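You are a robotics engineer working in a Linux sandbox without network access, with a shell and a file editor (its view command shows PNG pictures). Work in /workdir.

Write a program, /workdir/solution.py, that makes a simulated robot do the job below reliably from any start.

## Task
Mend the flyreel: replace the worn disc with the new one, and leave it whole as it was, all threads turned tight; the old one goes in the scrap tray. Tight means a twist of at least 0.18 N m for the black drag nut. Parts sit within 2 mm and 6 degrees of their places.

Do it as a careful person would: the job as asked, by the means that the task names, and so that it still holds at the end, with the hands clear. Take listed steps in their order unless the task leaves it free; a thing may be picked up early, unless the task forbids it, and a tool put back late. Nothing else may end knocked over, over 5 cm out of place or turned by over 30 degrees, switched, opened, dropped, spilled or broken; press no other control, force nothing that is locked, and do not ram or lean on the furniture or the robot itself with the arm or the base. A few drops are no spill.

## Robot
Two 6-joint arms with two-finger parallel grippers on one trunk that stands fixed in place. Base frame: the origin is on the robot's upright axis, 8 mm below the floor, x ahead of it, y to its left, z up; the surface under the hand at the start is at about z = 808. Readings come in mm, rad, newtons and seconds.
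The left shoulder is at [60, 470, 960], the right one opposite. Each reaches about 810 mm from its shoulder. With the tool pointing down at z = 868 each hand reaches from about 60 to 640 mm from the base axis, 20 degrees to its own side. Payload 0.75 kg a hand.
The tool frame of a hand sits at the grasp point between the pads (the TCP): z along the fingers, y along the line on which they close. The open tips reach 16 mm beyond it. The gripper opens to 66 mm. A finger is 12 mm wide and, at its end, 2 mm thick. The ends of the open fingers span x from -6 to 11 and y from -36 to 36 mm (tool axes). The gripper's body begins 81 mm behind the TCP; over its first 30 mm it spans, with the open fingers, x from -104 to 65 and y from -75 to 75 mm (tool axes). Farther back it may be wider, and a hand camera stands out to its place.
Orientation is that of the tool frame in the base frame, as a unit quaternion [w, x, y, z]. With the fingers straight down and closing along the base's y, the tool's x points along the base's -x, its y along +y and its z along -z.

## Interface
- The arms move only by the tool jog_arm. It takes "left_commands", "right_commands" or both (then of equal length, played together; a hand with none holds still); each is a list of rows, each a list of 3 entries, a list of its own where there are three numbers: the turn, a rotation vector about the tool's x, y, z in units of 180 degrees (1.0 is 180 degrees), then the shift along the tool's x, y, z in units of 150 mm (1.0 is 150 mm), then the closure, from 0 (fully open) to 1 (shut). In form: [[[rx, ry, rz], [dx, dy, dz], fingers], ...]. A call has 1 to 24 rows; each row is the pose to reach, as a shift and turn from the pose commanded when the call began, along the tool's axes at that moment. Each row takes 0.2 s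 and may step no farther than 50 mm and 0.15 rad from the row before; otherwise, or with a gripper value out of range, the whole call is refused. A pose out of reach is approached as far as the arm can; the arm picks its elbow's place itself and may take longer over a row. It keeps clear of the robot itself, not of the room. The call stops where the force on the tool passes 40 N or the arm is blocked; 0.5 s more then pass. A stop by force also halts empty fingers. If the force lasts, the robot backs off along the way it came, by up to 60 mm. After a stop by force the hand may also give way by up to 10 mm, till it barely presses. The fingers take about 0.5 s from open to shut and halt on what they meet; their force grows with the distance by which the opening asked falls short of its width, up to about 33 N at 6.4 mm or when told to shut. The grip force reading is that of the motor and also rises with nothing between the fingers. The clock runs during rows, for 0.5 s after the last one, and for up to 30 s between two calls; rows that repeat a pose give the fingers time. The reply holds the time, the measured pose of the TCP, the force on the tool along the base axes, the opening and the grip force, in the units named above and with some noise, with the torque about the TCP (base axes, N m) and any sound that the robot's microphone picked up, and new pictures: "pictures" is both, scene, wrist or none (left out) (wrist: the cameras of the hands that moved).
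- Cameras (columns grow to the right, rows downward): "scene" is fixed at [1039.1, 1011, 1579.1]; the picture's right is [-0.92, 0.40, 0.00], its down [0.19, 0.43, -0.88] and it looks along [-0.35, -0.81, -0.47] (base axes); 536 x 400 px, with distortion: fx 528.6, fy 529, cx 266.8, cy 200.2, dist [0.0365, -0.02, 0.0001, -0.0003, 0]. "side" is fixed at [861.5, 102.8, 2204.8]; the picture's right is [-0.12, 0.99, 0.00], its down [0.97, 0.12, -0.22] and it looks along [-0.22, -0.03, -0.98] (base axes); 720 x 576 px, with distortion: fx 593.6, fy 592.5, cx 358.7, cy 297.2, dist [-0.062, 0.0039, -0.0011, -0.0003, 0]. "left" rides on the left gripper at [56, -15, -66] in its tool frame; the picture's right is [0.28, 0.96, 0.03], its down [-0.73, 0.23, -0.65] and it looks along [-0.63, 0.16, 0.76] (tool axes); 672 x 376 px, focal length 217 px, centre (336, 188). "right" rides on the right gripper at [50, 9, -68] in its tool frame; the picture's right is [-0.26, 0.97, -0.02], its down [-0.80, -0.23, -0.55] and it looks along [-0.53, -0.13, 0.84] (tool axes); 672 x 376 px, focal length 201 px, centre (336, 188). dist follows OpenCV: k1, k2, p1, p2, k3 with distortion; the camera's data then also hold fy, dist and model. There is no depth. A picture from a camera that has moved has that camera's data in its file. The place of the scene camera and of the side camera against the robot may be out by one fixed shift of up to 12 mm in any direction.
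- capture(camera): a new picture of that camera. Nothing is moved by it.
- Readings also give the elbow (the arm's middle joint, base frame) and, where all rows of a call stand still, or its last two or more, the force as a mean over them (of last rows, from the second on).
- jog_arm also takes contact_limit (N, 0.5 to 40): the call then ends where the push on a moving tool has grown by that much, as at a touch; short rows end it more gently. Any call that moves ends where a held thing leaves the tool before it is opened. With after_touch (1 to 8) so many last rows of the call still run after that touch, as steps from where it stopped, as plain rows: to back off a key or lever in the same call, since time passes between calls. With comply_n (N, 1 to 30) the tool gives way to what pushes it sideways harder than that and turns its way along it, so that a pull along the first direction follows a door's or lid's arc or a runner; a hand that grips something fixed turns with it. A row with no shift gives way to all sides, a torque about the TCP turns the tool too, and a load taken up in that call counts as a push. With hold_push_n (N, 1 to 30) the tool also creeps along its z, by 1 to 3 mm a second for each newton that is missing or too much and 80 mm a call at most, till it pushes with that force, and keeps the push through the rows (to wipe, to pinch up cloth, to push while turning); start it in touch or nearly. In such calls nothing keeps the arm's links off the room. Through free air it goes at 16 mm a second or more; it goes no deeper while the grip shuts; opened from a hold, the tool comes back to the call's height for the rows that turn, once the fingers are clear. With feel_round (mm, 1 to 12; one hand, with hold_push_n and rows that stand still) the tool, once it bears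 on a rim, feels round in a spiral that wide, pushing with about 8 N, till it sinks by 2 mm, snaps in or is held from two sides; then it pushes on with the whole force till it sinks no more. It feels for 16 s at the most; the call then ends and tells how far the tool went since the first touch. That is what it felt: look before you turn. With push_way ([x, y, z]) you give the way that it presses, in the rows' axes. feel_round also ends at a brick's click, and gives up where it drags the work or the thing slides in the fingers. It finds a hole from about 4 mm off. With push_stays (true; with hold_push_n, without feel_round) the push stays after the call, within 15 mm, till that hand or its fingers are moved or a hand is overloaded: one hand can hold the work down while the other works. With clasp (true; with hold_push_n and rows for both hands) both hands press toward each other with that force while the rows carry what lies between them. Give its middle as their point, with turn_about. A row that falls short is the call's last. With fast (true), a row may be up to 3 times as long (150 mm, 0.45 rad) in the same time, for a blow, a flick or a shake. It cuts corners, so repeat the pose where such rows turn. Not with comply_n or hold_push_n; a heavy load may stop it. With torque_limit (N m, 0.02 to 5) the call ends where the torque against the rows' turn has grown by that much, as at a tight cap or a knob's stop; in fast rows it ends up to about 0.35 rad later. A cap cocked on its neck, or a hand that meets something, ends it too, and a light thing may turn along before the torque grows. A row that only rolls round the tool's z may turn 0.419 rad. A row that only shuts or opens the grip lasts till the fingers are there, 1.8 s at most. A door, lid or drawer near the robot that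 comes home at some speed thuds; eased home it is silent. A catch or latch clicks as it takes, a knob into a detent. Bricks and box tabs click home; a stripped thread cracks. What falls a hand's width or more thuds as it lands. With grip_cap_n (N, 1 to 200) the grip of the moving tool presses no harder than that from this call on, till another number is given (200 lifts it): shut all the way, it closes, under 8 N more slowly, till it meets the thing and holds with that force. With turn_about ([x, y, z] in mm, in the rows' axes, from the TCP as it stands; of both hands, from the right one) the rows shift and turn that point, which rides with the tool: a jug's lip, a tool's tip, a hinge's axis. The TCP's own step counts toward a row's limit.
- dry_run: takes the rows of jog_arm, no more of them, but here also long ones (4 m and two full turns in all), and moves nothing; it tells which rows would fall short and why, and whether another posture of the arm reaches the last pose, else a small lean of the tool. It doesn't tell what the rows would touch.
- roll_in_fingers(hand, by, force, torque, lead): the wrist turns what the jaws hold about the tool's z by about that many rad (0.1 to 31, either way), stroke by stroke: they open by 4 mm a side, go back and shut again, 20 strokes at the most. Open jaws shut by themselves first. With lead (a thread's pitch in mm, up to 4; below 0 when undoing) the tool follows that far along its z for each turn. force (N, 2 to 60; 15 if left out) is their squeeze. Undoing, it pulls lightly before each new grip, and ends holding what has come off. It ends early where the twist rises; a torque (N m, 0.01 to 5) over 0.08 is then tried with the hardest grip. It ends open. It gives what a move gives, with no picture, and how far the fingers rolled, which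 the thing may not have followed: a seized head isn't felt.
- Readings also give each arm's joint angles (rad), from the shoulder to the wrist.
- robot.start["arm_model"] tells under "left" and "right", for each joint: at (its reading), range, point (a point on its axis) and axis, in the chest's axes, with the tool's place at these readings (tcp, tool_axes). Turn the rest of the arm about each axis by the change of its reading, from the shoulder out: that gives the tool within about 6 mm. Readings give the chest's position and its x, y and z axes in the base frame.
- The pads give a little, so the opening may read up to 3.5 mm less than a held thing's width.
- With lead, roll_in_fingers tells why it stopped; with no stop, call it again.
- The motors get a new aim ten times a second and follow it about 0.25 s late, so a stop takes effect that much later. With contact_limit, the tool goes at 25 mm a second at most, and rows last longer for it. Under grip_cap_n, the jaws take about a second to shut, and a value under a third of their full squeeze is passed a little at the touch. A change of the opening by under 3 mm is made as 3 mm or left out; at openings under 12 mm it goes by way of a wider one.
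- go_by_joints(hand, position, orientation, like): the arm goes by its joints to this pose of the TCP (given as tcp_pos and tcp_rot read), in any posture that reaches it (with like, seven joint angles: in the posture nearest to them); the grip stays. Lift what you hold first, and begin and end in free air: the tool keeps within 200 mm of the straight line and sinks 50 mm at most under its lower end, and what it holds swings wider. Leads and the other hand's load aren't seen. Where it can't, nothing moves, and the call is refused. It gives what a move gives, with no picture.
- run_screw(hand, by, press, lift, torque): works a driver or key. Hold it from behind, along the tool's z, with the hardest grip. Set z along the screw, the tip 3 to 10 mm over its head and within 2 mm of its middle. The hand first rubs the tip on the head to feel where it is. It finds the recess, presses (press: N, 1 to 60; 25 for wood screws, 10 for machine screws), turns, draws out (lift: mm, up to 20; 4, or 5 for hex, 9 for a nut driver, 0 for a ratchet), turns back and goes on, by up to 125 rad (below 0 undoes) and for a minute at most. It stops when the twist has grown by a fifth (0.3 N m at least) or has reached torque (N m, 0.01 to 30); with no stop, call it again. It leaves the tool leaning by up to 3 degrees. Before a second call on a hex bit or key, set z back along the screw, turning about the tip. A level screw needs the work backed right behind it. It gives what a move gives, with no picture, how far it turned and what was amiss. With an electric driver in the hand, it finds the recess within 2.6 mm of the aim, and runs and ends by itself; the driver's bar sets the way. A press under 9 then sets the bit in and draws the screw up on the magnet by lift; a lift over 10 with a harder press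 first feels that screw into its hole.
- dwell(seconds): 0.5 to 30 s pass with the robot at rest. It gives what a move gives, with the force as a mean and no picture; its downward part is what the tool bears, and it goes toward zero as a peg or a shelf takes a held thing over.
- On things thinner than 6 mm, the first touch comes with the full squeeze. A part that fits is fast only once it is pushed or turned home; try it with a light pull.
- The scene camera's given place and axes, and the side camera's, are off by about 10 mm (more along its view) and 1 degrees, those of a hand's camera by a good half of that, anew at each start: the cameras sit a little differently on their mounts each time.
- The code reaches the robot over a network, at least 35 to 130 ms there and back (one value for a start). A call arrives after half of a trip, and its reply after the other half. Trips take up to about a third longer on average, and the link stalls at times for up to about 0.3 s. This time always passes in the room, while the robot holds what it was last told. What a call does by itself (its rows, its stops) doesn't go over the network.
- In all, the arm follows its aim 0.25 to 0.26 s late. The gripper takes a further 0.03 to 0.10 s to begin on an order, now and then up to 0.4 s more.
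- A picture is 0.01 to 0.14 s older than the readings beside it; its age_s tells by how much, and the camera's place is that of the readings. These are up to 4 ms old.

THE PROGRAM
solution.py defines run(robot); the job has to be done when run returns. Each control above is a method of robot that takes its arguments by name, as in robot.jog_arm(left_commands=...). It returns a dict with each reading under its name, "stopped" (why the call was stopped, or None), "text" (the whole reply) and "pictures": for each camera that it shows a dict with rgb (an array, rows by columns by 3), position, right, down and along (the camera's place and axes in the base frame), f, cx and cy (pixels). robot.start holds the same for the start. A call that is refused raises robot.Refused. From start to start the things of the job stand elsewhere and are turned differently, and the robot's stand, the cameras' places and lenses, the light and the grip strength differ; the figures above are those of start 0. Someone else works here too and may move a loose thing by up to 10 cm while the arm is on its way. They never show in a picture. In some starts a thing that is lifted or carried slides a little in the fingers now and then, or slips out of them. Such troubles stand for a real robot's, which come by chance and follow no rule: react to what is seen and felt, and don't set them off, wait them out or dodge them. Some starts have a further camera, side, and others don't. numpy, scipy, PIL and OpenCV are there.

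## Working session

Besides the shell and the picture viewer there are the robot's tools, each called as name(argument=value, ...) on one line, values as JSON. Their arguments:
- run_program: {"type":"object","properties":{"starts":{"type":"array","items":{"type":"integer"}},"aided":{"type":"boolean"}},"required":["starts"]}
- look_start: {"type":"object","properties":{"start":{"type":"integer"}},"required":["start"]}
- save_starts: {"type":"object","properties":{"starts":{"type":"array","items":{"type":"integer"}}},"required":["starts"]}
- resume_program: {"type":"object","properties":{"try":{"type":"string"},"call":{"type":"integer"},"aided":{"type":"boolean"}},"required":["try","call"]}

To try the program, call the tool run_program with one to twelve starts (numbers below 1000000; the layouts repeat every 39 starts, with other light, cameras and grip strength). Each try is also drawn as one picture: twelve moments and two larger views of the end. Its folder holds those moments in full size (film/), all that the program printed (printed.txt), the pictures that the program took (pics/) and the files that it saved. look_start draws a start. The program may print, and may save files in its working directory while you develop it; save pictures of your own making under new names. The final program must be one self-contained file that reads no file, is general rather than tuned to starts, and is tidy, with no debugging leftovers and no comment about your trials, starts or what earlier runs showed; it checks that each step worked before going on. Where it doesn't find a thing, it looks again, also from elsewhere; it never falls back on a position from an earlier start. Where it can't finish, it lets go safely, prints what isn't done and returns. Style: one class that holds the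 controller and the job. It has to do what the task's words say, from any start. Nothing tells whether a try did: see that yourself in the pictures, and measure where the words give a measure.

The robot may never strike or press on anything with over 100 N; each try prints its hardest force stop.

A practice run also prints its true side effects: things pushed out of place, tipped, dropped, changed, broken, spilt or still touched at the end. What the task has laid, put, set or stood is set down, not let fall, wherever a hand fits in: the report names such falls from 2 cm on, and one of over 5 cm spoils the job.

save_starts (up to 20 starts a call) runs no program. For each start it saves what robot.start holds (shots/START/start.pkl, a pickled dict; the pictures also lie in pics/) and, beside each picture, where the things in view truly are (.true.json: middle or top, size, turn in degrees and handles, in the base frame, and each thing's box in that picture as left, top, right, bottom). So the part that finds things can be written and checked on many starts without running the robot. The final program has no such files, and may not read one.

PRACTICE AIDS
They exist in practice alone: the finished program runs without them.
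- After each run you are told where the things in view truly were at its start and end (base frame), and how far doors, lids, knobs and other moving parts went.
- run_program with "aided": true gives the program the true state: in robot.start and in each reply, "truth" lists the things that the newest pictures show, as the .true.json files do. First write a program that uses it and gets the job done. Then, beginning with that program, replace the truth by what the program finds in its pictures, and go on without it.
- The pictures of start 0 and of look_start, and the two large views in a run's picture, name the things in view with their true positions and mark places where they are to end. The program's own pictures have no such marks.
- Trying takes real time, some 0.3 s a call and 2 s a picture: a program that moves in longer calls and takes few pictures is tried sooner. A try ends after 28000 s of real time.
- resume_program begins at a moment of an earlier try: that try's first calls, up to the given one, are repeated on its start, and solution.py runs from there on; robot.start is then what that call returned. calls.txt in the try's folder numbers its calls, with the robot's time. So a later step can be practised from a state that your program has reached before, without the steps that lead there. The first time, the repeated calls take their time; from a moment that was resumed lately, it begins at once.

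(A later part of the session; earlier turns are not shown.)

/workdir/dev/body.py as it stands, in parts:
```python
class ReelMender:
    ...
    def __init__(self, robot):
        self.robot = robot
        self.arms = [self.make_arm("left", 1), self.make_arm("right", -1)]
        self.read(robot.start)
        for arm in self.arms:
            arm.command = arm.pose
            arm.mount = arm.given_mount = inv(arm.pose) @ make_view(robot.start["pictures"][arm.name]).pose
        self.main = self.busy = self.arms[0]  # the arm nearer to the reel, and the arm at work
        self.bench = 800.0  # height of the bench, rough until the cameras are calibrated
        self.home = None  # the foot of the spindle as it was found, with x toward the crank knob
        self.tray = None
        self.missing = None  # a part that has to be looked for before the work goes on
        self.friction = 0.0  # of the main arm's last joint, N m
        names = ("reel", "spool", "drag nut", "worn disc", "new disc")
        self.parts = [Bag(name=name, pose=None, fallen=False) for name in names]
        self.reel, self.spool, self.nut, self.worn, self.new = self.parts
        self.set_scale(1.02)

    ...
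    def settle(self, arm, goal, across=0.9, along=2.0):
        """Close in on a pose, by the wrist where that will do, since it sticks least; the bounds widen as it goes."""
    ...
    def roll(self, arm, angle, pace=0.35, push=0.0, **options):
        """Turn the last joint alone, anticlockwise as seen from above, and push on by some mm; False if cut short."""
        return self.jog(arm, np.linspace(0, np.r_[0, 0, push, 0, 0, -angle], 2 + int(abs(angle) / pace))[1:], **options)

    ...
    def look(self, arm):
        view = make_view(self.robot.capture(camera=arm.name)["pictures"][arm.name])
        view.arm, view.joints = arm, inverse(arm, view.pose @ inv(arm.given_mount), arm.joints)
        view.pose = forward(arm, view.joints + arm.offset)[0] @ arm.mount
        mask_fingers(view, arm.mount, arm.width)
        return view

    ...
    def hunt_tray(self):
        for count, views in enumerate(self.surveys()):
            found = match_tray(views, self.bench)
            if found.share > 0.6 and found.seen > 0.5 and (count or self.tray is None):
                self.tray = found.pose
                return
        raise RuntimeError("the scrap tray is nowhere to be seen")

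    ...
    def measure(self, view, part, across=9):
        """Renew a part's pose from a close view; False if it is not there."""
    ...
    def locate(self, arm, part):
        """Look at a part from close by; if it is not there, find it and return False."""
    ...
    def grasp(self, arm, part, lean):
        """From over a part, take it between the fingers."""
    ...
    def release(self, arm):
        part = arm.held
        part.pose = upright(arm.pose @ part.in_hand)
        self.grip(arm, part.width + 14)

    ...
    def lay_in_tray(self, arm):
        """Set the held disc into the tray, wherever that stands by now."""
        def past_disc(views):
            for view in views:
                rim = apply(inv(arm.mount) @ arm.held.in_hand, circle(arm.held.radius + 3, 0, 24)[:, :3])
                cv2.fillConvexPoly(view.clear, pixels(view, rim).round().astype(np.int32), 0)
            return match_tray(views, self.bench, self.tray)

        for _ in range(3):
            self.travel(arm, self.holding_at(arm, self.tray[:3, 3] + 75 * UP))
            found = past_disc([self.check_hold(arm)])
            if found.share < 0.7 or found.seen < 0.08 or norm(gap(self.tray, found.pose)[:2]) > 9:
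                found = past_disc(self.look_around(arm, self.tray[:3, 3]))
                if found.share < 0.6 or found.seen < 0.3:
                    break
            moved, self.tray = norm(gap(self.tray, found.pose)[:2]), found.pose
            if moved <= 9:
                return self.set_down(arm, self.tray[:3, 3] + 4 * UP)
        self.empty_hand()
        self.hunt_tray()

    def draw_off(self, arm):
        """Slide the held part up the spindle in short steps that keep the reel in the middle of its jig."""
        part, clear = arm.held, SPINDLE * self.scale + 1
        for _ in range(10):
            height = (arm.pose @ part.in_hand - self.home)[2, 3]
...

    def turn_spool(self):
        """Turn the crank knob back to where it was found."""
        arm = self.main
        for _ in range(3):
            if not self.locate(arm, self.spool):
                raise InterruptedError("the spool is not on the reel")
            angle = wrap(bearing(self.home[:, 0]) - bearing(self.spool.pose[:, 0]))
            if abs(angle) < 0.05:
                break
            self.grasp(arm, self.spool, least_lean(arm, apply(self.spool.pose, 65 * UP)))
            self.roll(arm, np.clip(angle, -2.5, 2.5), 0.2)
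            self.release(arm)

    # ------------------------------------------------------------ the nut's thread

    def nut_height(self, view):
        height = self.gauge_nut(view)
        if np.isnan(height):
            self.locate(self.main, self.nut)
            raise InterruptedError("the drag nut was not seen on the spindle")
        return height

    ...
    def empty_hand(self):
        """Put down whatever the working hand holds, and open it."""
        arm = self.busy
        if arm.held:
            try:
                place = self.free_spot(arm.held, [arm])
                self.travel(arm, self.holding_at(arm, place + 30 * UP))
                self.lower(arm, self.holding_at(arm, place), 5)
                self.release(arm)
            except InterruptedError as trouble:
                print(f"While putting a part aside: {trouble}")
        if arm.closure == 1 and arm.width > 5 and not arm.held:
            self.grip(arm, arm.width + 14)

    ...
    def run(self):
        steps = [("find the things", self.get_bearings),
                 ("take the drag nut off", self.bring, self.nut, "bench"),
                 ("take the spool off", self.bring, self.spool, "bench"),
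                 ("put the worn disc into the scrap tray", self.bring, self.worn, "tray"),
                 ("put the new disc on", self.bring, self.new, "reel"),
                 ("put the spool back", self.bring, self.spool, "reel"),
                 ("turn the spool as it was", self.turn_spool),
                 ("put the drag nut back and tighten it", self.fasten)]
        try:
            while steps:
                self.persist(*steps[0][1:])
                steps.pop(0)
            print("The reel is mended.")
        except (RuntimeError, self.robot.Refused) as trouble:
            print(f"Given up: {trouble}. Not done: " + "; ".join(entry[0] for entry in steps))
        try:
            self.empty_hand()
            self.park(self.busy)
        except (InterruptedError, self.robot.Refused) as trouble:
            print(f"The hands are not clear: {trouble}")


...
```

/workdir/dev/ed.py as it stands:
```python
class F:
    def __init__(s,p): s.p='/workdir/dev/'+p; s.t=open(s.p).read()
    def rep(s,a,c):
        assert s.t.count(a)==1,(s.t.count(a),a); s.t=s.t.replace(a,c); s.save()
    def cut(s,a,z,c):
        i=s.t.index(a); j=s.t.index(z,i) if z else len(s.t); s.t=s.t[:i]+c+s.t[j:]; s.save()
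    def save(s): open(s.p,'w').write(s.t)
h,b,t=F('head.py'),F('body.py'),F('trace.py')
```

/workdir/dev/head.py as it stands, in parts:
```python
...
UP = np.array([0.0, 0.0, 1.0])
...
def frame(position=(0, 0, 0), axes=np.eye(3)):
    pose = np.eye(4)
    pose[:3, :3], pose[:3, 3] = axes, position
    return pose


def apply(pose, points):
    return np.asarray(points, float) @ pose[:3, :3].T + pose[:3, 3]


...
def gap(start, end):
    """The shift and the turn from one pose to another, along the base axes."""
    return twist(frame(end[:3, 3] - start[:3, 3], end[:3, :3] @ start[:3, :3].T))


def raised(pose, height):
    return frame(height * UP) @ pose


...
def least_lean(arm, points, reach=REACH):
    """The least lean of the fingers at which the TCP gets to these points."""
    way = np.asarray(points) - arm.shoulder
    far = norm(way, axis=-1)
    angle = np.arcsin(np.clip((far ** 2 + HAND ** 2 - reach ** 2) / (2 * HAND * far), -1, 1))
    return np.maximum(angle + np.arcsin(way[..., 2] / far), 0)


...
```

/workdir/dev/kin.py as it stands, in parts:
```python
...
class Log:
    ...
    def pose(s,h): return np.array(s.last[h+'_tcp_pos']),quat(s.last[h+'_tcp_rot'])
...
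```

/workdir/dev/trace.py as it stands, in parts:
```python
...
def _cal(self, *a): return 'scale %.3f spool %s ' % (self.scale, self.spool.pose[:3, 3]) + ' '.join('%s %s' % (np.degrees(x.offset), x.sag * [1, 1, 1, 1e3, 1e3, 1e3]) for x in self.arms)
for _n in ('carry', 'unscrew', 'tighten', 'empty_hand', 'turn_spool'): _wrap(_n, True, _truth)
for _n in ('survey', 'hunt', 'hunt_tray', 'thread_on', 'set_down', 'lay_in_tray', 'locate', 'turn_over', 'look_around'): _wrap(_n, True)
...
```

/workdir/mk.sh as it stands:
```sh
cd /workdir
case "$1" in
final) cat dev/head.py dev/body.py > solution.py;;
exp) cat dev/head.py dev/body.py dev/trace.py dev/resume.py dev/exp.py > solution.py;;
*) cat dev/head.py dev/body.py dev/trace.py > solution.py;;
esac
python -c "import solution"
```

run_program(starts=[2000,2001,2002,2003,2004,2005,2006,2007,2008,2009,2010,2011])

```text
start 2000: the program ran to its end; ended at 589 s after 509 calls; force stops 0; side effects: none; picture: runs/037_start2000/film.png
truly, at the start (base frame, mm): new disc middle [395.0, -181.0, 805.0], turned 76.0 degrees; gold fly spool middle [430.0, -19.0, 835.0], turned 5.0 degrees; black drag nut middle [430.0, -19.0, 861.0], turned -28.0 degrees; scrap tray top [368.0, 126.0, 801.0], turned -58.0 degrees; scrap tray middle [368.0, 126.0, 808.0], turned -58.0 degrees; fly reel frame middle [437.0, -18.0, 832.0], turned -175.0 degrees; pliers middle [590.0, 125.0, 804.0], turned -102.0 degrees; sponge middle [617.0, -66.0, 815.0]; reel clicker button middle [701.0, -45.0, 1016.0], slid to -0.0 (shut 0.0, open 12.0); marker pen middle [562.0, -380.0, 806.0], turned -70.0 degrees
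truly, at the end (base frame, mm): new disc middle [431.0, -18.0, 815.0], turned 82.0 degrees; gold fly spool middle [431.0, -18.0, 835.0], turned 1.0 degrees; black drag nut middle [430.0, -17.0, 861.0], turned 107.0 degrees; worn disc middle [367.0, 128.0, 809.0], turned -171.0 degrees; scrap tray top [368.0, 126.0, 801.0], turned -58.0 degrees; scrap tray middle [368.0, 126.0, 808.0], turned -58.0 degrees; marker pen middle [562.0, -380.0, 806.0], turned -70.0 degrees
truly, parts that move: reel clicker button slides from 0 (shut) to 12 (open) mm: -0 at the start, -0 to -0 on the way, -0 at the end; star reel clamp turns from 0 (shut) to 90 (open) degrees: 0 at the start, 0 to 0 on the way, 0 at the end; reel spool turns from 0 (shut) to 360 (open) degrees: 0 at the start, 0 to 0 on the way, 0 at the end; wing reel clamp turns from 0 (shut) to 90 (open) degrees: 0 at the start, 0 to 0 on the way, 0 at the end; drive motor slides from 0 (shut) to 30 (open) mm: 0 at the start, 0 to 0 on the way, 0 at the end; power switch turns from 0 (shut) to 48 (open) degrees: -0 at the start, -0 to -0 on the way, -0 at the end
Trouble: the worn disc slipped out of the fingers
Trouble: the new disc slipped out of the fingers
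The drag nut is tight: 0.26 N m.
The reel is mended.

start 2001: the program ran to its end; ended at 537 s after 459 calls; force stops 0; side effects: none; picture: runs/037_start2001/film.png
truly, at the start (base frame, mm): new disc middle [402.0, -220.0, 809.0], turned -119.0 degrees; gold fly spool middle [435.0, -42.0, 839.0], turned -7.0 degrees; black drag nut middle [435.0, -42.0, 863.0], turned -41.0 degrees; scrap tray top [424.0, 95.0, 805.0], turned -95.0 degrees; scrap tray middle [424.0, 95.0, 813.0], turned -95.0 degrees; fly reel frame middle [442.0, -43.0, 835.0], turned 173.0 degrees; pliers middle [611.0, 75.0, 809.0], turned -102.0 degrees; reel clicker button middle [704.0, -108.0, 1021.0], slid to -0.0 (shut 0.0, open 12.0); sponge middle [631.0, -141.0, 818.0]
truly, at the end (base frame, mm): new disc middle [436.0, -41.0, 819.0], turned -109.0 degrees; gold fly spool middle [436.0, -41.0, 839.0], turned -8.0 degrees; black drag nut middle [436.0, -41.0, 863.0], turned -106.0 degrees; worn disc middle [421.0, 97.0, 813.0], turned -177.0 degrees; scrap tray top [424.0, 95.0, 805.0], turned -95.0 degrees; marker pen middle [490.0, -425.0, 810.0], turned -96.0 degrees; power switch middle [589.0, -595.0, 892.0], turned to -0.0 degrees (shut 0.0, open 48.0)
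truly, parts that move: reel clicker button slides from 0 (shut) to 12 (open) mm: -0 at the start, -0 to -0 on the way, -0 at the end; power switch turns from 0 (shut) to 48 (open) degrees: -0 at the start, -0 to -0 on the way, -0 at the end; reel spool turns from 0 (shut) to 360 (open) degrees: 0 at the start, 0 to 0 on the way, 0 at the end; wing reel clamp turns from 0 (shut) to 90 (open) degrees: 0 at the start, 0 to 0 on the way, 0 at the end; star reel clamp turns from 0 (shut) to 90 (open) degrees: 0 at the start, 0 to 0 on the way, 0 at the end; drive motor slides from 0 (shut) to 30 (open) mm: 0 at the start, 0 to 0 on the way, 0 at the end; driver trigger slides from 0 (shut) to 7 (open) mm: -0 at the start, -0 to -0 on the way, -0 at the end
The drag nut is tight: 0.26 N m.
The reel is mended.

start 2002: the program ran to its end; ended at 564 s after 465 calls; force stops 0; side effects: none; picture: runs/037_start2002/film.png
truly, at the start (base frame, mm): new disc middle [511.0, -207.0, 808.0], turned -14.0 degrees; gold fly spool middle [466.0, -89.0, 838.0], turned -6.0 degrees; black drag nut middle [466.0, -89.0, 864.0], turned 37.0 degrees; scrap tray top [507.0, 71.0, 803.0], turned -99.0 degrees; fly reel frame middle [473.0, -90.0, 835.0], turned 174.0 degrees; sponge middle [639.0, -215.0, 816.0]; scrap tray middle [507.0, 71.0, 811.0], turned -99.0 degrees; reel clicker button middle [728.0, -166.0, 1019.0], slid to -0.0 (shut 0.0, open 12.0); marker pen middle [556.0, -452.0, 809.0], turned -116.0 degrees; pliers middle [656.0, 30.0, 807.0], turned -79.0 degrees
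truly, at the end (base frame, mm): new disc middle [467.0, -87.0, 818.0], turned -3.0 degrees; gold fly spool middle [466.0, -87.0, 838.0], turned -10.0 degrees; black drag nut middle [467.0, -87.0, 863.0], turned 39.0 degrees; worn disc middle [505.0, 69.0, 812.0], turned -157.0 degrees; scrap tray top [507.0, 71.0, 803.0], turned -99.0 degrees; marker pen middle [556.0, -452.0, 809.0], turned -116.0 degrees
truly, parts that move: reel clicker button slides from 0 (shut) to 12 (open) mm: -0 at the start, -0 to -0 on the way, -0 at the end; reel spool turns from 0 (shut) to 360 (open) degrees: 0 at the start, 0 to 0 on the way, 0 at the end; star reel clamp turns from 0 (shut) to 90 (open) degrees: 0 at the start, 0 to 0 on the way, 0 at the end; wing reel clamp turns from 0 (shut) to 90 (open) degrees: 0 at the start, 0 to 0 on the way, 0 at the end
The drag nut is tight: 0.26 N m.
The reel is mended.

start 2003: the program ran to its end; ended at 594 s after 494 calls; force stops 0; side effects: none; picture: runs/037_start2003/film.png
truly, at the start (base frame, mm): new disc middle [379.0, -188.0, 817.0], turned 168.0 degrees; gold fly spool middle [427.0, -11.0, 847.0], turned 10.0 degrees; black drag nut middle [427.0, -11.0, 871.0], turned -11.0 degrees; scrap tray top [396.0, 120.0, 813.0], turned -73.0 degrees; scrap tray middle [396.0, 120.0, 821.0], turned -73.0 degrees; fly reel frame middle [434.0, -10.0, 843.0], turned -170.0 degrees; pliers middle [562.0, 134.0, 817.0], turned -96.0 degrees; reel clicker button middle [704.0, -28.0, 1029.0], slid to -0.0 (shut 0.0, open 12.0); sponge middle [636.0, -103.0, 826.0]
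truly, at the end (base frame, mm): new disc middle [428.0, -9.0, 827.0], turned 177.0 degrees; gold fly spool middle [428.0, -10.0, 846.0], turned 12.0 degrees; black drag nut middle [428.0, -10.0, 871.0], turned -51.0 degrees; worn disc middle [396.0, 119.0, 821.0], turned -162.0 degrees; scrap tray top [396.0, 120.0, 813.0], turned -73.0 degrees; scrap tray middle [396.0, 120.0, 821.0], turned -73.0 degrees; marker pen middle [556.0, -361.0, 819.0], turned -126.0 degrees
truly, parts that move: reel clicker button slides from 0 (shut) to 12 (open) mm: -0 at the start, -0 to -0 on the way, -0 at the end; star reel clamp turns from 0 (shut) to 90 (open) degrees: 0 at the start, 0 to 0 on the way, 0 at the end; reel spool turns from 0 (shut) to 360 (open) degrees: 0 at the start, 0 to 0 on the way, 0 at the end; wing reel clamp turns from 0 (shut) to 90 (open) degrees: 0 at the start, 0 to 0 on the way, 0 at the end; drive motor slides from 0 (shut) to 30 (open) mm: 0 at the start, 0 to 0 on the way, 0 at the end; power switch turns from 0 (shut) to 48 (open) degrees: -0 at the start, -0 to -0 on the way, -0 at the end
The drag nut is tight: 0.29 N m.
The reel is mended.

start 2004: the program ran to its end; ended at 552 s after 457 calls; force stops 0; side effects: none; picture: runs/037_start2004/film.png
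truly, at the start (base frame, mm): new disc middle [411.0, -184.0, 811.0], turned -1.0 degrees; gold fly spool middle [394.0, -39.0, 841.0], turned 0.0 degrees; black drag nut middle [394.0, -39.0, 867.0], turned -3.0 degrees; scrap tray top [387.0, 87.0, 807.0], turned -93.0 degrees; scrap tray middle [387.0, 87.0, 815.0], turned -93.0 degrees; fly reel frame middle [401.0, -39.0, 838.0], turned 180.0 degrees; pliers middle [540.0, 84.0, 811.0], turned -109.0 degrees; reel clicker button middle [663.0, -86.0, 1023.0], slid to -0.0 (shut 0.0, open 12.0); sponge middle [598.0, -164.0, 819.0]; marker pen middle [498.0, -467.0, 812.0], turned -111.0 degrees
truly, at the end (base frame, mm): new disc middle [395.0, -37.0, 821.0], turned 9.0 degrees; gold fly spool middle [395.0, -37.0, 841.0], turned -6.0 degrees; black drag nut middle [395.0, -37.0, 866.0], turned -63.0 degrees; worn disc middle [384.0, 86.0, 815.0], turned -171.0 degrees; scrap tray top [387.0, 87.0, 807.0], turned -93.0 degrees; marker pen middle [498.0, -467.0, 812.0], turned -111.0 degrees; power switch middle [577.0, -579.0, 894.0], turned to -0.0 degrees (shut 0.0, open 48.0); scrap tray middle [387.0, 87.0, 815.0], turned -93.0 degrees
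truly, parts that move: reel clicker button slides from 0 (shut) to 12 (open) mm: -0 at the start, -0 to -0 on the way, -0 at the end; star reel clamp turns from 0 (shut) to 90 (open) degrees: 0 at the start, 0 to 0 on the way, 0 at the end; reel spool turns from 0 (shut) to 360 (open) degrees: 0 at the start, 0 to 0 on the way, 0 at the end; wing reel clamp turns from 0 (shut) to 90 (open) degrees: 0 at the start, 0 to 0 on the way, 0 at the end; drive motor slides from 0 (shut) to 30 (open) mm: 0 at the start, 0 to 0 on the way, 0 at the end; power switch turns from 0 (shut) to 48 (open) degrees: -0 at the start, -0 to -0 on the way, -0 at the end; driver trigger slides from 0 (shut) to 7 (open) mm: -0 at the start, -0 to -0 on the way, -0 at the end
Trouble: the spool slipped out of the fingers
The drag nut is tight: 0.27 N m.
The reel is mended.

start 2005: the program ran to its end; ended at 577 s after 488 calls; force stops 0; side effects: none; picture: runs/037_start2005/film.png
truly, at the start (base frame, mm): new disc middle [387.0, -39.0, 800.0], turned 88.0 degrees; gold fly spool middle [399.0, 117.0, 829.0], turned 5.0 degrees; black drag nut middle [398.0, 117.0, 853.0], turned -175.0 degrees; scrap tray top [411.0, 275.0, 795.0], turned -81.0 degrees; scrap tray middle [411.0, 275.0, 803.0], turned -81.0 degrees; fly reel frame middle [405.0, 118.0, 826.0], turned -175.0 degrees; pliers middle [567.0, 207.0, 800.0], turned -81.0 degrees; reel clicker button middle [667.0, 95.0, 1011.0], slid to -0.0 (shut 0.0, open 12.0); marker pen middle [506.0, -220.0, 801.0], turned -81.0 degrees; sponge middle [606.0, 9.0, 808.0]; star reel clamp middle [747.0, 194.0, 900.0], turned to 0.0 degrees (shut 0.0, open 90.0); black clamp disc middle [802.0, 300.0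, 1004.0], turned -84.0 degrees; reel spool middle [764.0, 105.0, 969.0], turned to 0.0 degrees (shut 0.0, open 360.0); big game fishing reel middle [780.0, 106.0, 968.0], turned -84.0 degrees
truly, at the end (base frame, mm): new disc middle [399.0, 115.0, 809.0], turned 96.0 degrees; gold fly spool middle [399.0, 115.0, 829.0], turned 8.0 degrees; black drag nut middle [399.0, 115.0, 853.0], turned 22.0 degrees; worn disc middle [413.0, 282.0, 803.0], turned -155.0 degrees; scrap tray top [411.0, 275.0, 795.0], turned -81.0 degrees; scrap tray middle [411.0, 275.0, 803.0], turned -81.0 degrees; fly reel frame middle [405.0, 116.0, 826.0], turned -174.0 degrees; marker pen middle [506.0, -220.0, 801.0], turned -81.0 degrees; power switch middle [631.0, -403.0, 882.0], turned to -0.0 degrees (shut 0.0, open 48.0)
truly, parts that move: reel clicker button slides from 0 (shut) to 12 (open) mm: -0 at the start, -0 to -0 on the way, -0 at the end; star reel clamp turns from 0 (shut) to 90 (open) degrees: 0 at the start, 0 to 0 on the way, 0 at the end; reel spool turns from 0 (shut) to 360 (open) degrees: 0 at the start, 0 to 0 on the way, 0 at the end; wing reel clamp turns from 0 (shut) to 90 (open) degrees: 0 at the start, 0 to 0 on the way, 0 at the end; power switch turns from 0 (shut) to 48 (open) degrees: -0 at the start, -0 to -0 on the way, -0 at the end; drive motor slides from 0 (shut) to 30 (open) mm: 0 at the start, 0 to 0 on the way, 0 at the end; driver trigger slides from 0 (shut) to 7 (open) mm: -0 at the start, -0 to -0 on the way, -0 at the end
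The drag nut is tight: 0.26 N m.
The reel is mended.

start 2006: the program ran to its end; ended at 517 s after 424 calls; force stops 0; side effects: none; picture: runs/037_start2006/film.png
truly, at the start (base frame, mm): new disc middle [513.0, -303.0, 808.0], turned -118.0 degrees; gold fly spool middle [435.0, -91.0, 839.0], turned -5.0 degrees; black drag nut middle [435.0, -91.0, 865.0], turned 126.0 degrees; scrap tray top [351.0, -199.0, 803.0], turned 80.0 degrees; scrap tray middle [351.0, -199.0, 811.0], turned 80.0 degrees; fly reel frame middle [442.0, -91.0, 835.0], turned 175.0 degrees; marker pen middle [476.0, -491.0, 808.0], turned -120.0 degrees; reel clicker button middle [699.0, -160.0, 1019.0], slid to -0.0 (shut 0.0, open 12.0); sponge middle [621.0, -193.0, 815.0]; pliers middle [606.0, -27.0, 807.0], turned -90.0 degrees; driver battery middle [671.0, -477.0, 830.0], turned -100.0 degrees; wing reel clamp middle [781.0, -251.0, 899.0], turned to 0.0 degrees (shut 0.0, open 90.0); drive motor middle [806.0, -359.0, 1007.0], slid to 0.0 (shut 0.0, open 30.0); power switch middle [574.0, -644.0, 890.0], turned to -0.0 degrees (shut 0.0, open 48.0); reel spool middle [796.0, -167.0, 976.0], turned to 0.0 degrees (shut 0.0, open 360.0); big game fishing reel middle [813.0, -169.0, 975.0], turned -95.0 degrees
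truly, at the end (base frame, mm): new disc middle [436.0, -90.0, 818.0], turned -94.0 degrees; gold fly spool middle [435.0, -90.0, 839.0], turned -6.0 degrees; black drag nut middle [435.0, -90.0, 865.0], turned 113.0 degrees; worn disc middle [350.0, -198.0, 812.0], turned 172.0 degrees; scrap tray top [351.0, -199.0, 803.0], turned 80.0 degrees; scrap tray middle [351.0, -199.0, 811.0], turned 80.0 degrees; marker pen middle [476.0, -491.0, 808.0], turned -120.0 degrees
truly, parts that move: reel clicker button slides from 0 (shut) to 12 (open) mm: -0 at the start, -0 to -0 on the way, -0 at the end; wing reel clamp turns from 0 (shut) to 90 (open) degrees: 0 at the start, 0 to 0 on the way, 0 at the end; drive motor slides from 0 (shut) to 30 (open) mm: 0 at the start, 0 to 0 on the way, 0 at the end; power switch turns from 0 (shut) to 48 (open) degrees: -0 at the start, -0 to -0 on the way, -0 at the end; reel spool turns from 0 (shut) to 360 (open) degrees: 0 at the start, 0 to 0 on the way, 0 at the end; star reel clamp turns from 0 (shut) to 90 (open) degrees: 0 at the start, 0 to 0 on the way, 0 at the end; driver trigger slides from 0 (shut) to 7 (open) mm: -0 at the start, -0 to -0 on the way, -0 at the end; driver chuck turns from 0 (shut) to 360 (open) degrees: -0 at the start, -0 to -0 on the way, -0 at the end
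The drag nut is tight: 0.26 N m.
The reel is mended.

start 2007: the program ran to its end; ended at 583 s after 477 calls; force stops 0; side effects: none; picture: runs/037_start2007/film.png
truly, at the start (base frame, mm): new disc middle [447.0, -158.0, 809.0], turned 83.0 degrees; gold fly spool middle [404.0, 15.0, 839.0], turned 6.0 degrees; black drag nut middle [404.0, 15.0, 866.0], turned -141.0 degrees; scrap tray top [351.0, 139.0, 804.0], turned -93.0 degrees; scrap tray middle [351.0, 139.0, 812.0], turned -93.0 degrees; fly reel frame middle [412.0, 16.0, 836.0], turned -174.0 degrees; pliers middle [546.0, 114.0, 808.0], turned -106.0 degrees; sponge middle [590.0, -40.0, 817.0]; reel clicker button middle [677.0, -2.0, 1020.0], slid to -0.0 (shut 0.0, open 12.0); marker pen middle [578.0, -397.0, 810.0], turned -62.0 degrees; star reel clamp middle [755.0, 97.0, 908.0], turned to 0.0 degrees (shut 0.0, open 90.0)
truly, at the end (base frame, mm): new disc middle [404.0, 15.0, 819.0], turned 96.0 degrees; gold fly spool middle [404.0, 16.0, 839.0], turned 5.0 degrees; black drag nut middle [403.0, 15.0, 864.0], turned -104.0 degrees; worn disc middle [352.0, 142.0, 813.0], turned -169.0 degrees; scrap tray top [351.0, 139.0, 804.0], turned -93.0 degrees; scrap tray middle [351.0, 139.0, 812.0], turned -93.0 degrees
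truly, parts that move: reel clicker button slides from 0 (shut) to 12 (open) mm: -0 at the start, -0 to -0 on the way, -0 at the end; star reel clamp turns from 0 (shut) to 90 (open) degrees: 0 at the start, 0 to 0 on the way, 0 at the end; reel spool turns from 0 (shut) to 360 (open) degrees: 0 at the start, 0 to 0 on the way, 0 at the end; wing reel clamp turns from 0 (shut) to 90 (open) degrees: 0 at the start, 0 to 0 on the way, 0 at the end; drive motor slides from 0 (shut) to 30 (open) mm: 0 at the start, 0 to 0 on the way, 0 at the end; driver trigger slides from 0 (shut) to 7 (open) mm: -0 at the start, -0 to -0 on the way, -0 at the end
Trouble: the new disc slipped out of the fingers
The drag nut is tight: 0.34 N m.
The reel is mended.

start 2008: the program ran to its end; ended at 549 s after 466 calls; force stops 0; side effects: none; picture: runs/037_start2008/film.png
truly, at the start (base frame, mm): new disc middle [361.0, -143.0, 802.0], turned 129.0 degrees; gold fly spool middle [410.0, 41.0, 832.0], turned 5.0 degrees; black drag nut middle [410.0, 41.0, 857.0], turned -175.0 degrees; scrap tray top [371.0, 177.0, 798.0], turned -68.0 degrees; scrap tray middle [371.0, 177.0, 805.0], turned -68.0 degrees; fly reel frame middle [418.0, 41.0, 829.0], turned -175.0 degrees; pliers middle [559.0, 173.0, 802.0], turned -88.0 degrees; reel clicker button middle [682.0, 16.0, 1013.0], slid to -0.0 (shut 0.0, open 12.0); sponge middle [614.0, -20.0, 810.0]; star reel clamp middle [763.0, 114.0, 902.0], turned to 0.0 degrees (shut 0.0, open 90.0); marker pen middle [550.0, -287.0, 803.0], turned -112.0 degrees
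truly, at the end (base frame, mm): new disc middle [410.0, 41.0, 812.0], turned 135.0 degrees; gold fly spool middle [410.0, 41.0, 832.0], turned 7.0 degrees; black drag nut middle [410.0, 41.0, 857.0], turned 130.0 degrees; worn disc middle [366.0, 180.0, 806.0], turned -168.0 degrees; scrap tray top [371.0, 177.0, 798.0], turned -68.0 degrees; scrap tray middle [371.0, 177.0, 805.0], turned -68.0 degrees; marker pen middle [550.0, -287.0, 803.0], turned -112.0 degrees
truly, parts that move: reel clicker button slides from 0 (shut) to 12 (open) mm: -0 at the start, -0 to -0 on the way, -0 at the end; star reel clamp turns from 0 (shut) to 90 (open) degrees: 0 at the start, 0 to 0 on the way, 0 at the end; reel spool turns from 0 (shut) to 360 (open) degrees: 0 at the start, 0 to 0 on the way, 0 at the end; wing reel clamp turns from 0 (shut) to 90 (open) degrees: 0 at the start, 0 to 0 on the way, 0 at the end; drive motor slides from 0 (shut) to 30 (open) mm: 0 at the start, 0 to 0 on the way, 0 at the end
Trouble: the spool slipped out of the fingers
The drag nut is tight: 0.32 N m.
The reel is mended.

start 2009: the program ran to its end; ended at 604 s after 479 calls; force stops 0; side effects: none; picture: runs/037_start2009/film.png
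truly, at the start (base frame, mm): new disc middle [335.0, -260.0, 814.0], turned -79.0 degrees; gold fly spool middle [405.0, -105.0, 844.0], turned -3.0 degrees; black drag nut middle [405.0, -105.0, 869.0], turned 177.0 degrees; scrap tray top [455.0, 59.0, 809.0], turned -96.0 degrees; fly reel frame middle [412.0, -105.0, 841.0], turned 177.0 degrees; scrap tray middle [455.0, 59.0, 817.0], turned -96.0 degrees; marker pen middle [478.0, -508.0, 815.0], turned -60.0 degrees; reel clicker button middle [672.0, -165.0, 1025.0], slid to -0.0 (shut 0.0, open 12.0); sponge middle [598.0, -217.0, 822.0]; driver battery middle [655.0, -483.0, 836.0], turned -98.0 degrees; drive motor middle [785.0, -360.0, 1013.0], slid to 0.0 (shut 0.0, open 30.0); power switch middle [564.0, -653.0, 896.0], turned to -0.0 degrees (shut 0.0, open 48.0); pliers middle [586.0, 5.0, 813.0], turned -72.0 degrees; wing reel clamp middle [757.0, -253.0, 905.0], turned to 0.0 degrees (shut 0.0, open 90.0); reel spool middle [769.0, -169.0, 982.0], turned to 0.0 degrees (shut 0.0, open 360.0); big game fishing reel middle [785.0, -170.0, 982.0], turned -93.0 degrees
truly, at the end (base frame, mm): new disc middle [406.0, -104.0, 824.0], turned -73.0 degrees; gold fly spool middle [407.0, -103.0, 844.0], turned -6.0 degrees; black drag nut middle [407.0, -104.0, 869.0], turned 14.0 degrees; worn disc middle [456.0, 60.0, 818.0], turned -150.0 degrees; scrap tray top [455.0, 59.0, 809.0], turned -96.0 degrees; marker pen middle [478.0, -508.0, 815.0], turned -60.0 degrees; fly reel frame middle [414.0, -104.0, 841.0], turned 175.0 degrees
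truly, parts that move: reel clicker button slides from 0 (shut) to 12 (open) mm: -0 at the start, -0 to -0 on the way, -0 at the end; drive motor slides from 0 (shut) to 30 (open) mm: 0 at the start, 0 to 0 on the way, 0 at the end; power switch turns from 0 (shut) to 48 (open) degrees: -0 at the start, -0 to -0 on the way, -0 at the end; wing reel clamp turns from 0 (shut) to 90 (open) degrees: 0 at the start, 0 to 0 on the way, 0 at the end; reel spool turns from 0 (shut) to 360 (open) degrees: 0 at the start, 0 to 0 on the way, 0 at the end; star reel clamp turns from 0 (shut) to 90 (open) degrees: 0 at the start, 0 to 0 on the way, 0 at the end
The drag nut is tight: 0.28 N m.
The reel is mended.

start 2010: the program ran to its end; ended at 594 s after 511 calls; force stops 0; side effects: none; picture: runs/037_start2010/film.png
truly, at the start (base frame, mm): new disc middle [461.0, -212.0, 815.0], turned -147.0 degrees; gold fly spool middle [405.0, -68.0, 845.0], turned 2.0 degrees; black drag nut middle [405.0, -68.0, 871.0], turned -178.0 degrees; scrap tray top [388.0, 99.0, 810.0], turned -93.0 degrees; scrap tray middle [388.0, 99.0, 818.0], turned -93.0 degrees; fly reel frame middle [412.0, -67.0, 842.0], turned -178.0 degrees; pliers middle [566.0, 13.0, 814.0], turned -99.0 degrees; sponge middle [594.0, -168.0, 822.0]; reel clicker button middle [675.0, -108.0, 1026.0], slid to -0.0 (shut 0.0, open 12.0); marker pen middle [532.0, -449.0, 815.0], turned -117.0 degrees
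truly, at the end (base frame, mm): new disc middle [405.0, -67.0, 825.0], turned -132.0 degrees; gold fly spool middle [406.0, -67.0, 845.0], turned 0.0 degrees; black drag nut middle [405.0, -67.0, 871.0], turned -78.0 degrees; worn disc middle [386.0, 97.0, 819.0], turned -148.0 degrees; scrap tray top [388.0, 99.0, 810.0], turned -93.0 degrees; marker pen middle [532.0, -449.0, 815.0], turned -117.0 degrees; scrap tray middle [388.0, 99.0, 818.0], turned -93.0 degrees
truly, parts that move: reel clicker button slides from 0 (shut) to 12 (open) mm: -0 at the start, -0 to -0 on the way, -0 at the end; star reel clamp turns from 0 (shut) to 90 (open) degrees: 0 at the start, 0 to 0 on the way, 0 at the end; reel spool turns from 0 (shut) to 360 (open) degrees: 0 at the start, 0 to 0 on the way, 0 at the end; wing reel clamp turns from 0 (shut) to 90 (open) degrees: 0 at the start, 0 to 0 on the way, 0 at the end; drive motor slides from 0 (shut) to 30 (open) mm: 0 at the start, 0 to 0 on the way, 0 at the end
The drag nut is tight: 0.28 N m.
The reel is mended.

start 2011: the program ran to its end; ended at 599 s after 454 calls; force stops 0; side effects: none; picture: runs/037_start2011/film.png
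truly, at the start (base frame, mm): new disc middle [438.0, -55.0, 805.0], turned 59.0 degrees; gold fly spool middle [389.0, 98.0, 836.0], turned 3.0 degrees; black drag nut middle [389.0, 98.0, 861.0], turned -177.0 degrees; scrap tray top [326.0, 224.0, 800.0], turned -87.0 degrees; fly reel frame middle [396.0, 99.0, 832.0], turned -177.0 degrees; scrap tray middle [326.0, 224.0, 808.0], turned -87.0 degrees; pliers middle [545.0, 240.0, 804.0], turned -76.0 degrees; reel clicker button middle [660.0, 67.0, 1016.0], slid to -0.0 (shut 0.0, open 12.0); sponge middle [602.0, 12.0, 813.0]; marker pen middle [528.0, -284.0, 806.0], turned -80.0 degrees; black clamp disc middle [803.0, 267.0, 1009.0], turned -87.0 degrees; star reel clamp middle [744.0, 163.0, 904.0], turned to 0.0 degrees (shut 0.0, open 90.0)
truly, at the end (base frame, mm): new disc middle [390.0, 97.0, 815.0], turned 96.0 degrees; gold fly spool middle [390.0, 97.0, 836.0], turned 6.0 degrees; black drag nut middle [390.0, 97.0, 861.0], turned 1.0 degrees; worn disc middle [323.0, 225.0, 809.0], turned -170.0 degrees; scrap tray top [326.0, 224.0, 800.0], turned -87.0 degrees; scrap tray middle [326.0, 224.0, 808.0], turned -87.0 degrees; marker pen middle [528.0, -284.0, 806.0], turned -80.0 degrees; power switch middle [605.0, -430.0, 887.0], turned to -0.0 degrees (shut 0.0, open 48.0); take-up switch middle [609.0, -490.0, 887.0], turned to -0.0 degrees (shut 0.0, open 48.0); pliers middle [545.0, 240.0, 804.0], turned -76.0 degrees; fly reel frame middle [397.0, 98.0, 832.0], turned -176.0 degrees
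truly, parts that move: reel clicker button slides from 0 (shut) to 12 (open) mm: -0 at the start, -0 to -0 on the way, -0 at the end; star reel clamp turns from 0 (shut) to 90 (open) degrees: 0 at the start, 0 to 0 on the way, 0 at the end; reel spool turns from 0 (shut) to 360 (open) degrees: 0 at the start, 0 to 0 on the way, 0 at the end; wing reel clamp turns from 0 (shut) to 90 (open) degrees: 0 at the start, 0 to 0 on the way, 0 at the end; power switch turns from 0 (shut) to 48 (open) degrees: -0 at the start, -0 to -0 on the way, -0 at the end; drive motor slides from 0 (shut) to 30 (open) mm: 0 at the start, 0 to 0 on the way, 0 at the end; take-up switch turns from 0 (shut) to 48 (open) degrees: -0 at the start, -0 to -0 on the way, -0 at the end; driver trigger slides from 0 (shut) to 7 (open) mm: -0 at the start, -0 to -0 on the way, -0 at the end
The drag nut is tight: 0.28 N m.
The reel is mended.
```

```bash
cd /workdir; cp solution.py dev/final_037.py; for d in runs/037*; do echo "== $d: $(tr '\n' '|' < $d/printed.txt | cut -c1-500)"; done
```

```text
== runs/037_start2000: Trouble: the worn disc slipped out of the fingers|Trouble: the new disc slipped out of the fingers|The drag nut is tight: 0.26 N m.|The reel is mended.|
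== runs/037_start2001: The drag nut is tight: 0.26 N m.|The reel is mended.|
== runs/037_start2002: The drag nut is tight: 0.26 N m.|The reel is mended.|
== runs/037_start2003: The drag nut is tight: 0.29 N m.|The reel is mended.|
== runs/037_start2004: Trouble: the spool slipped out of the fingers|The drag nut is tight: 0.27 N m.|The reel is mended.|
== runs/037_start2005: The drag nut is tight: 0.26 N m.|The reel is mended.|
== runs/037_start2006: The drag nut is tight: 0.26 N m.|The reel is mended.|
== runs/037_start2007: Trouble: the new disc slipped out of the fingers|The drag nut is tight: 0.34 N m.|The reel is mended.|
== runs/037_start2008: Trouble: the spool slipped out of the fingers|The drag nut is tight: 0.32 N m.|The reel is mended.|
== runs/037_start2009: The drag nut is tight: 0.28 N m.|The reel is mended.|
== runs/037_start2010: The drag nut is tight: 0.28 N m.|The reel is mended.|
== runs/037_start2011: The drag nut is tight: 0.28 N m.|The reel is mended.|
```

View /workdir/runs/037_start2004/film.png

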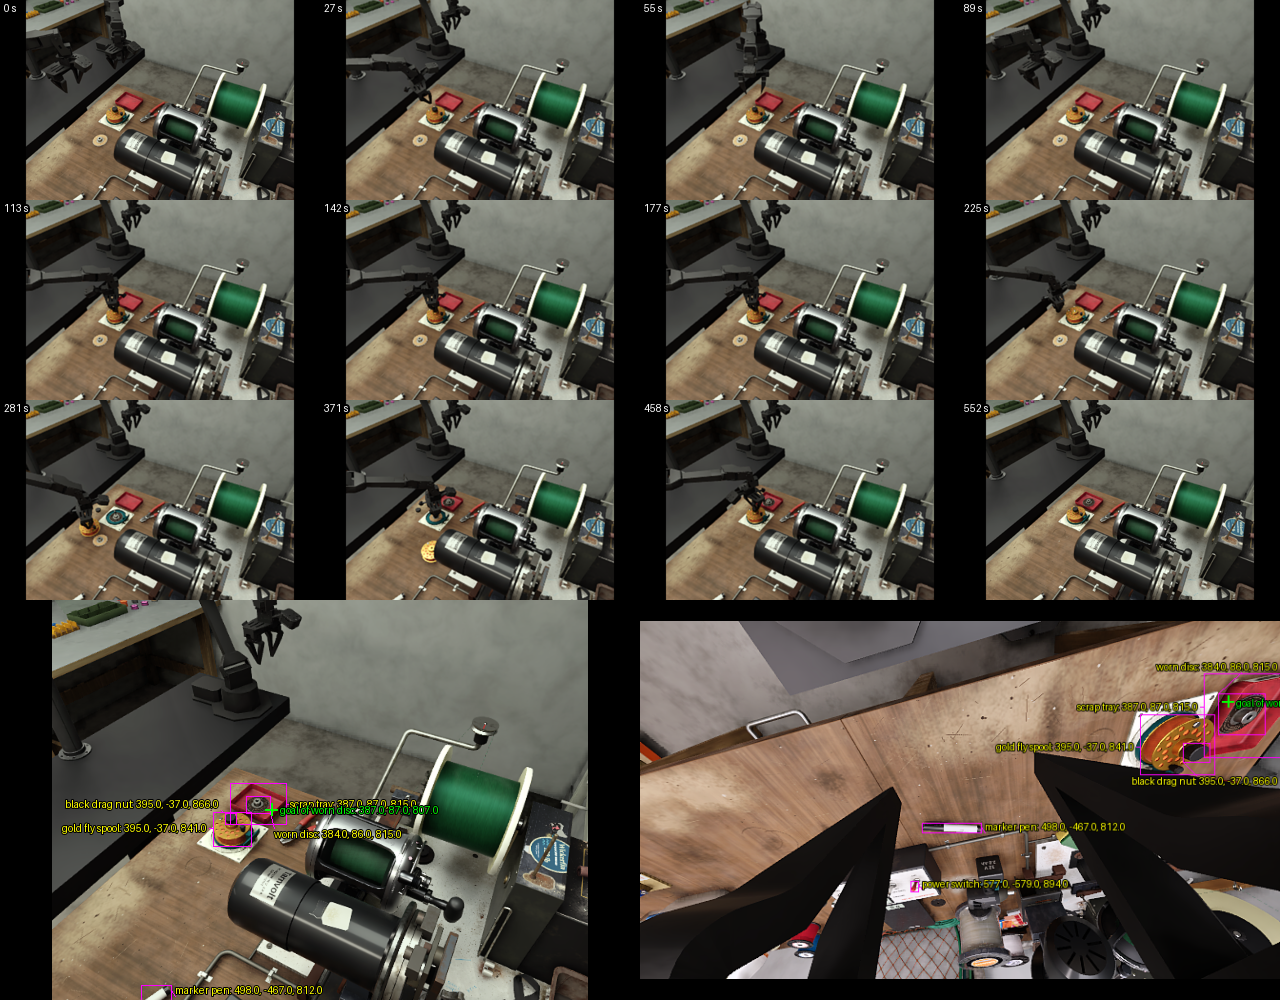

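```bash
cd /workdir/dev; cp body.py body_037.py; cp head.py head_037.py; python - <<'E'
from ed import *
b.rep("""        self.home = None  # the foot of the spindle as it was found, with x toward the crank knob
""","""        self.home = None  # the foot of the spindle as it was found
        self.rest = None  # the spool as the main arm first saw it, with x toward the crank knob
""")
b.cut("    def turn_spool(self):","    # ------------------------------------------------------------ the nut's thread",'''    def set_straight(self, within):
        """Turn the crank knob back to where it was found, and shift the reel back in its jig."""
        arm, spool = self.main, self.spool
        for _ in range(4):
            if not self.locate(arm, spool):
                raise InterruptedError("the spool is not on the reel")
            error = gap(spool.pose, self.rest)
            if abs(error[5]) < 0.05 and norm(error[:2]) < within:
                return
            self.grasp(arm, spool, least_lean(arm, apply(spool.pose, 65 * UP)))
            self.roll(arm, np.clip(error[5], -2.5, 2.5), 0.2)
            level = arm.pose[2, 3]
            for _ in range(3):
                if self.measure(self.look(arm), spool, 3):
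                    shift = np.r_[gap(spool.pose, self.rest)[:2], level - arm.pose[2, 3]]
                    self.settle(arm, frame(shift) @ arm.pose, 0.5, 1.2)
            self.release(arm)
        print("The reel may stand a little askew in its jig.")

''')
b.rep("""            self.roll(arm, np.clip(error[5], -2.5, 2.5), 0.2)
            level = arm.pose[2, 3]
""","""            self.roll(arm, np.clip(error[5], -2.5, 2.5), 0.2)
            spool.pose, level = arm.pose @ spool.in_hand, arm.pose[2, 3]
""")
b.rep("""        self.hunt_tray()

    def fasten""","""        self.hunt_tray()
        if not self.locate(self.main, self.spool):
            raise InterruptedError("the spool is not where it was")
        self.rest = self.spool.pose

    def fasten""")
b.rep("""                 ("turn the spool as it was", self.turn_spool),
                 ("put the drag nut back and tighten it", self.fasten)]""","""                 ("turn the spool as it was", self.set_straight, 4),
                 ("put the drag nut back and tighten it", self.fasten),
                 ("set the reel straight in its jig", self.set_straight, 1.2)]""")
b.rep("""        arm = self.busy
        if arm.held:
            try:""","""        arm = self.busy
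        if arm.held and norm(gap(arm.pose @ arm.held.in_hand, raised(self.home, arm.held.seat))[:3]) < 6:
            self.release(arm)
        if arm.held:
            try:""")
t.rep("'turn_spool'","'set_straight'")
E
cd ..; sh mk.sh; cat dev/yaws.py
```

```text
import re,glob,sys
for d in sorted(glob.glob('/workdir/runs/%s*'%sys.argv[1])):
    L=open(d+'/out.txt').read().split('\n'); o=[]
    for a,b in zip(L,L[1:]):
        if 'TRUE' in a and re.search('unscrew|turn_spool|tighten|carry.drag nut, reel',b):
            s=re.search(r'spool \S+ y(\S+)',a); f=re.search(r'frame \S+ y(\S+)',a)
            o.append('%s %s/%s'%(b.split()[1][:5],s and s[1],f and (int(f[1]))%360-180))
    print(d[-12:],*o)
```

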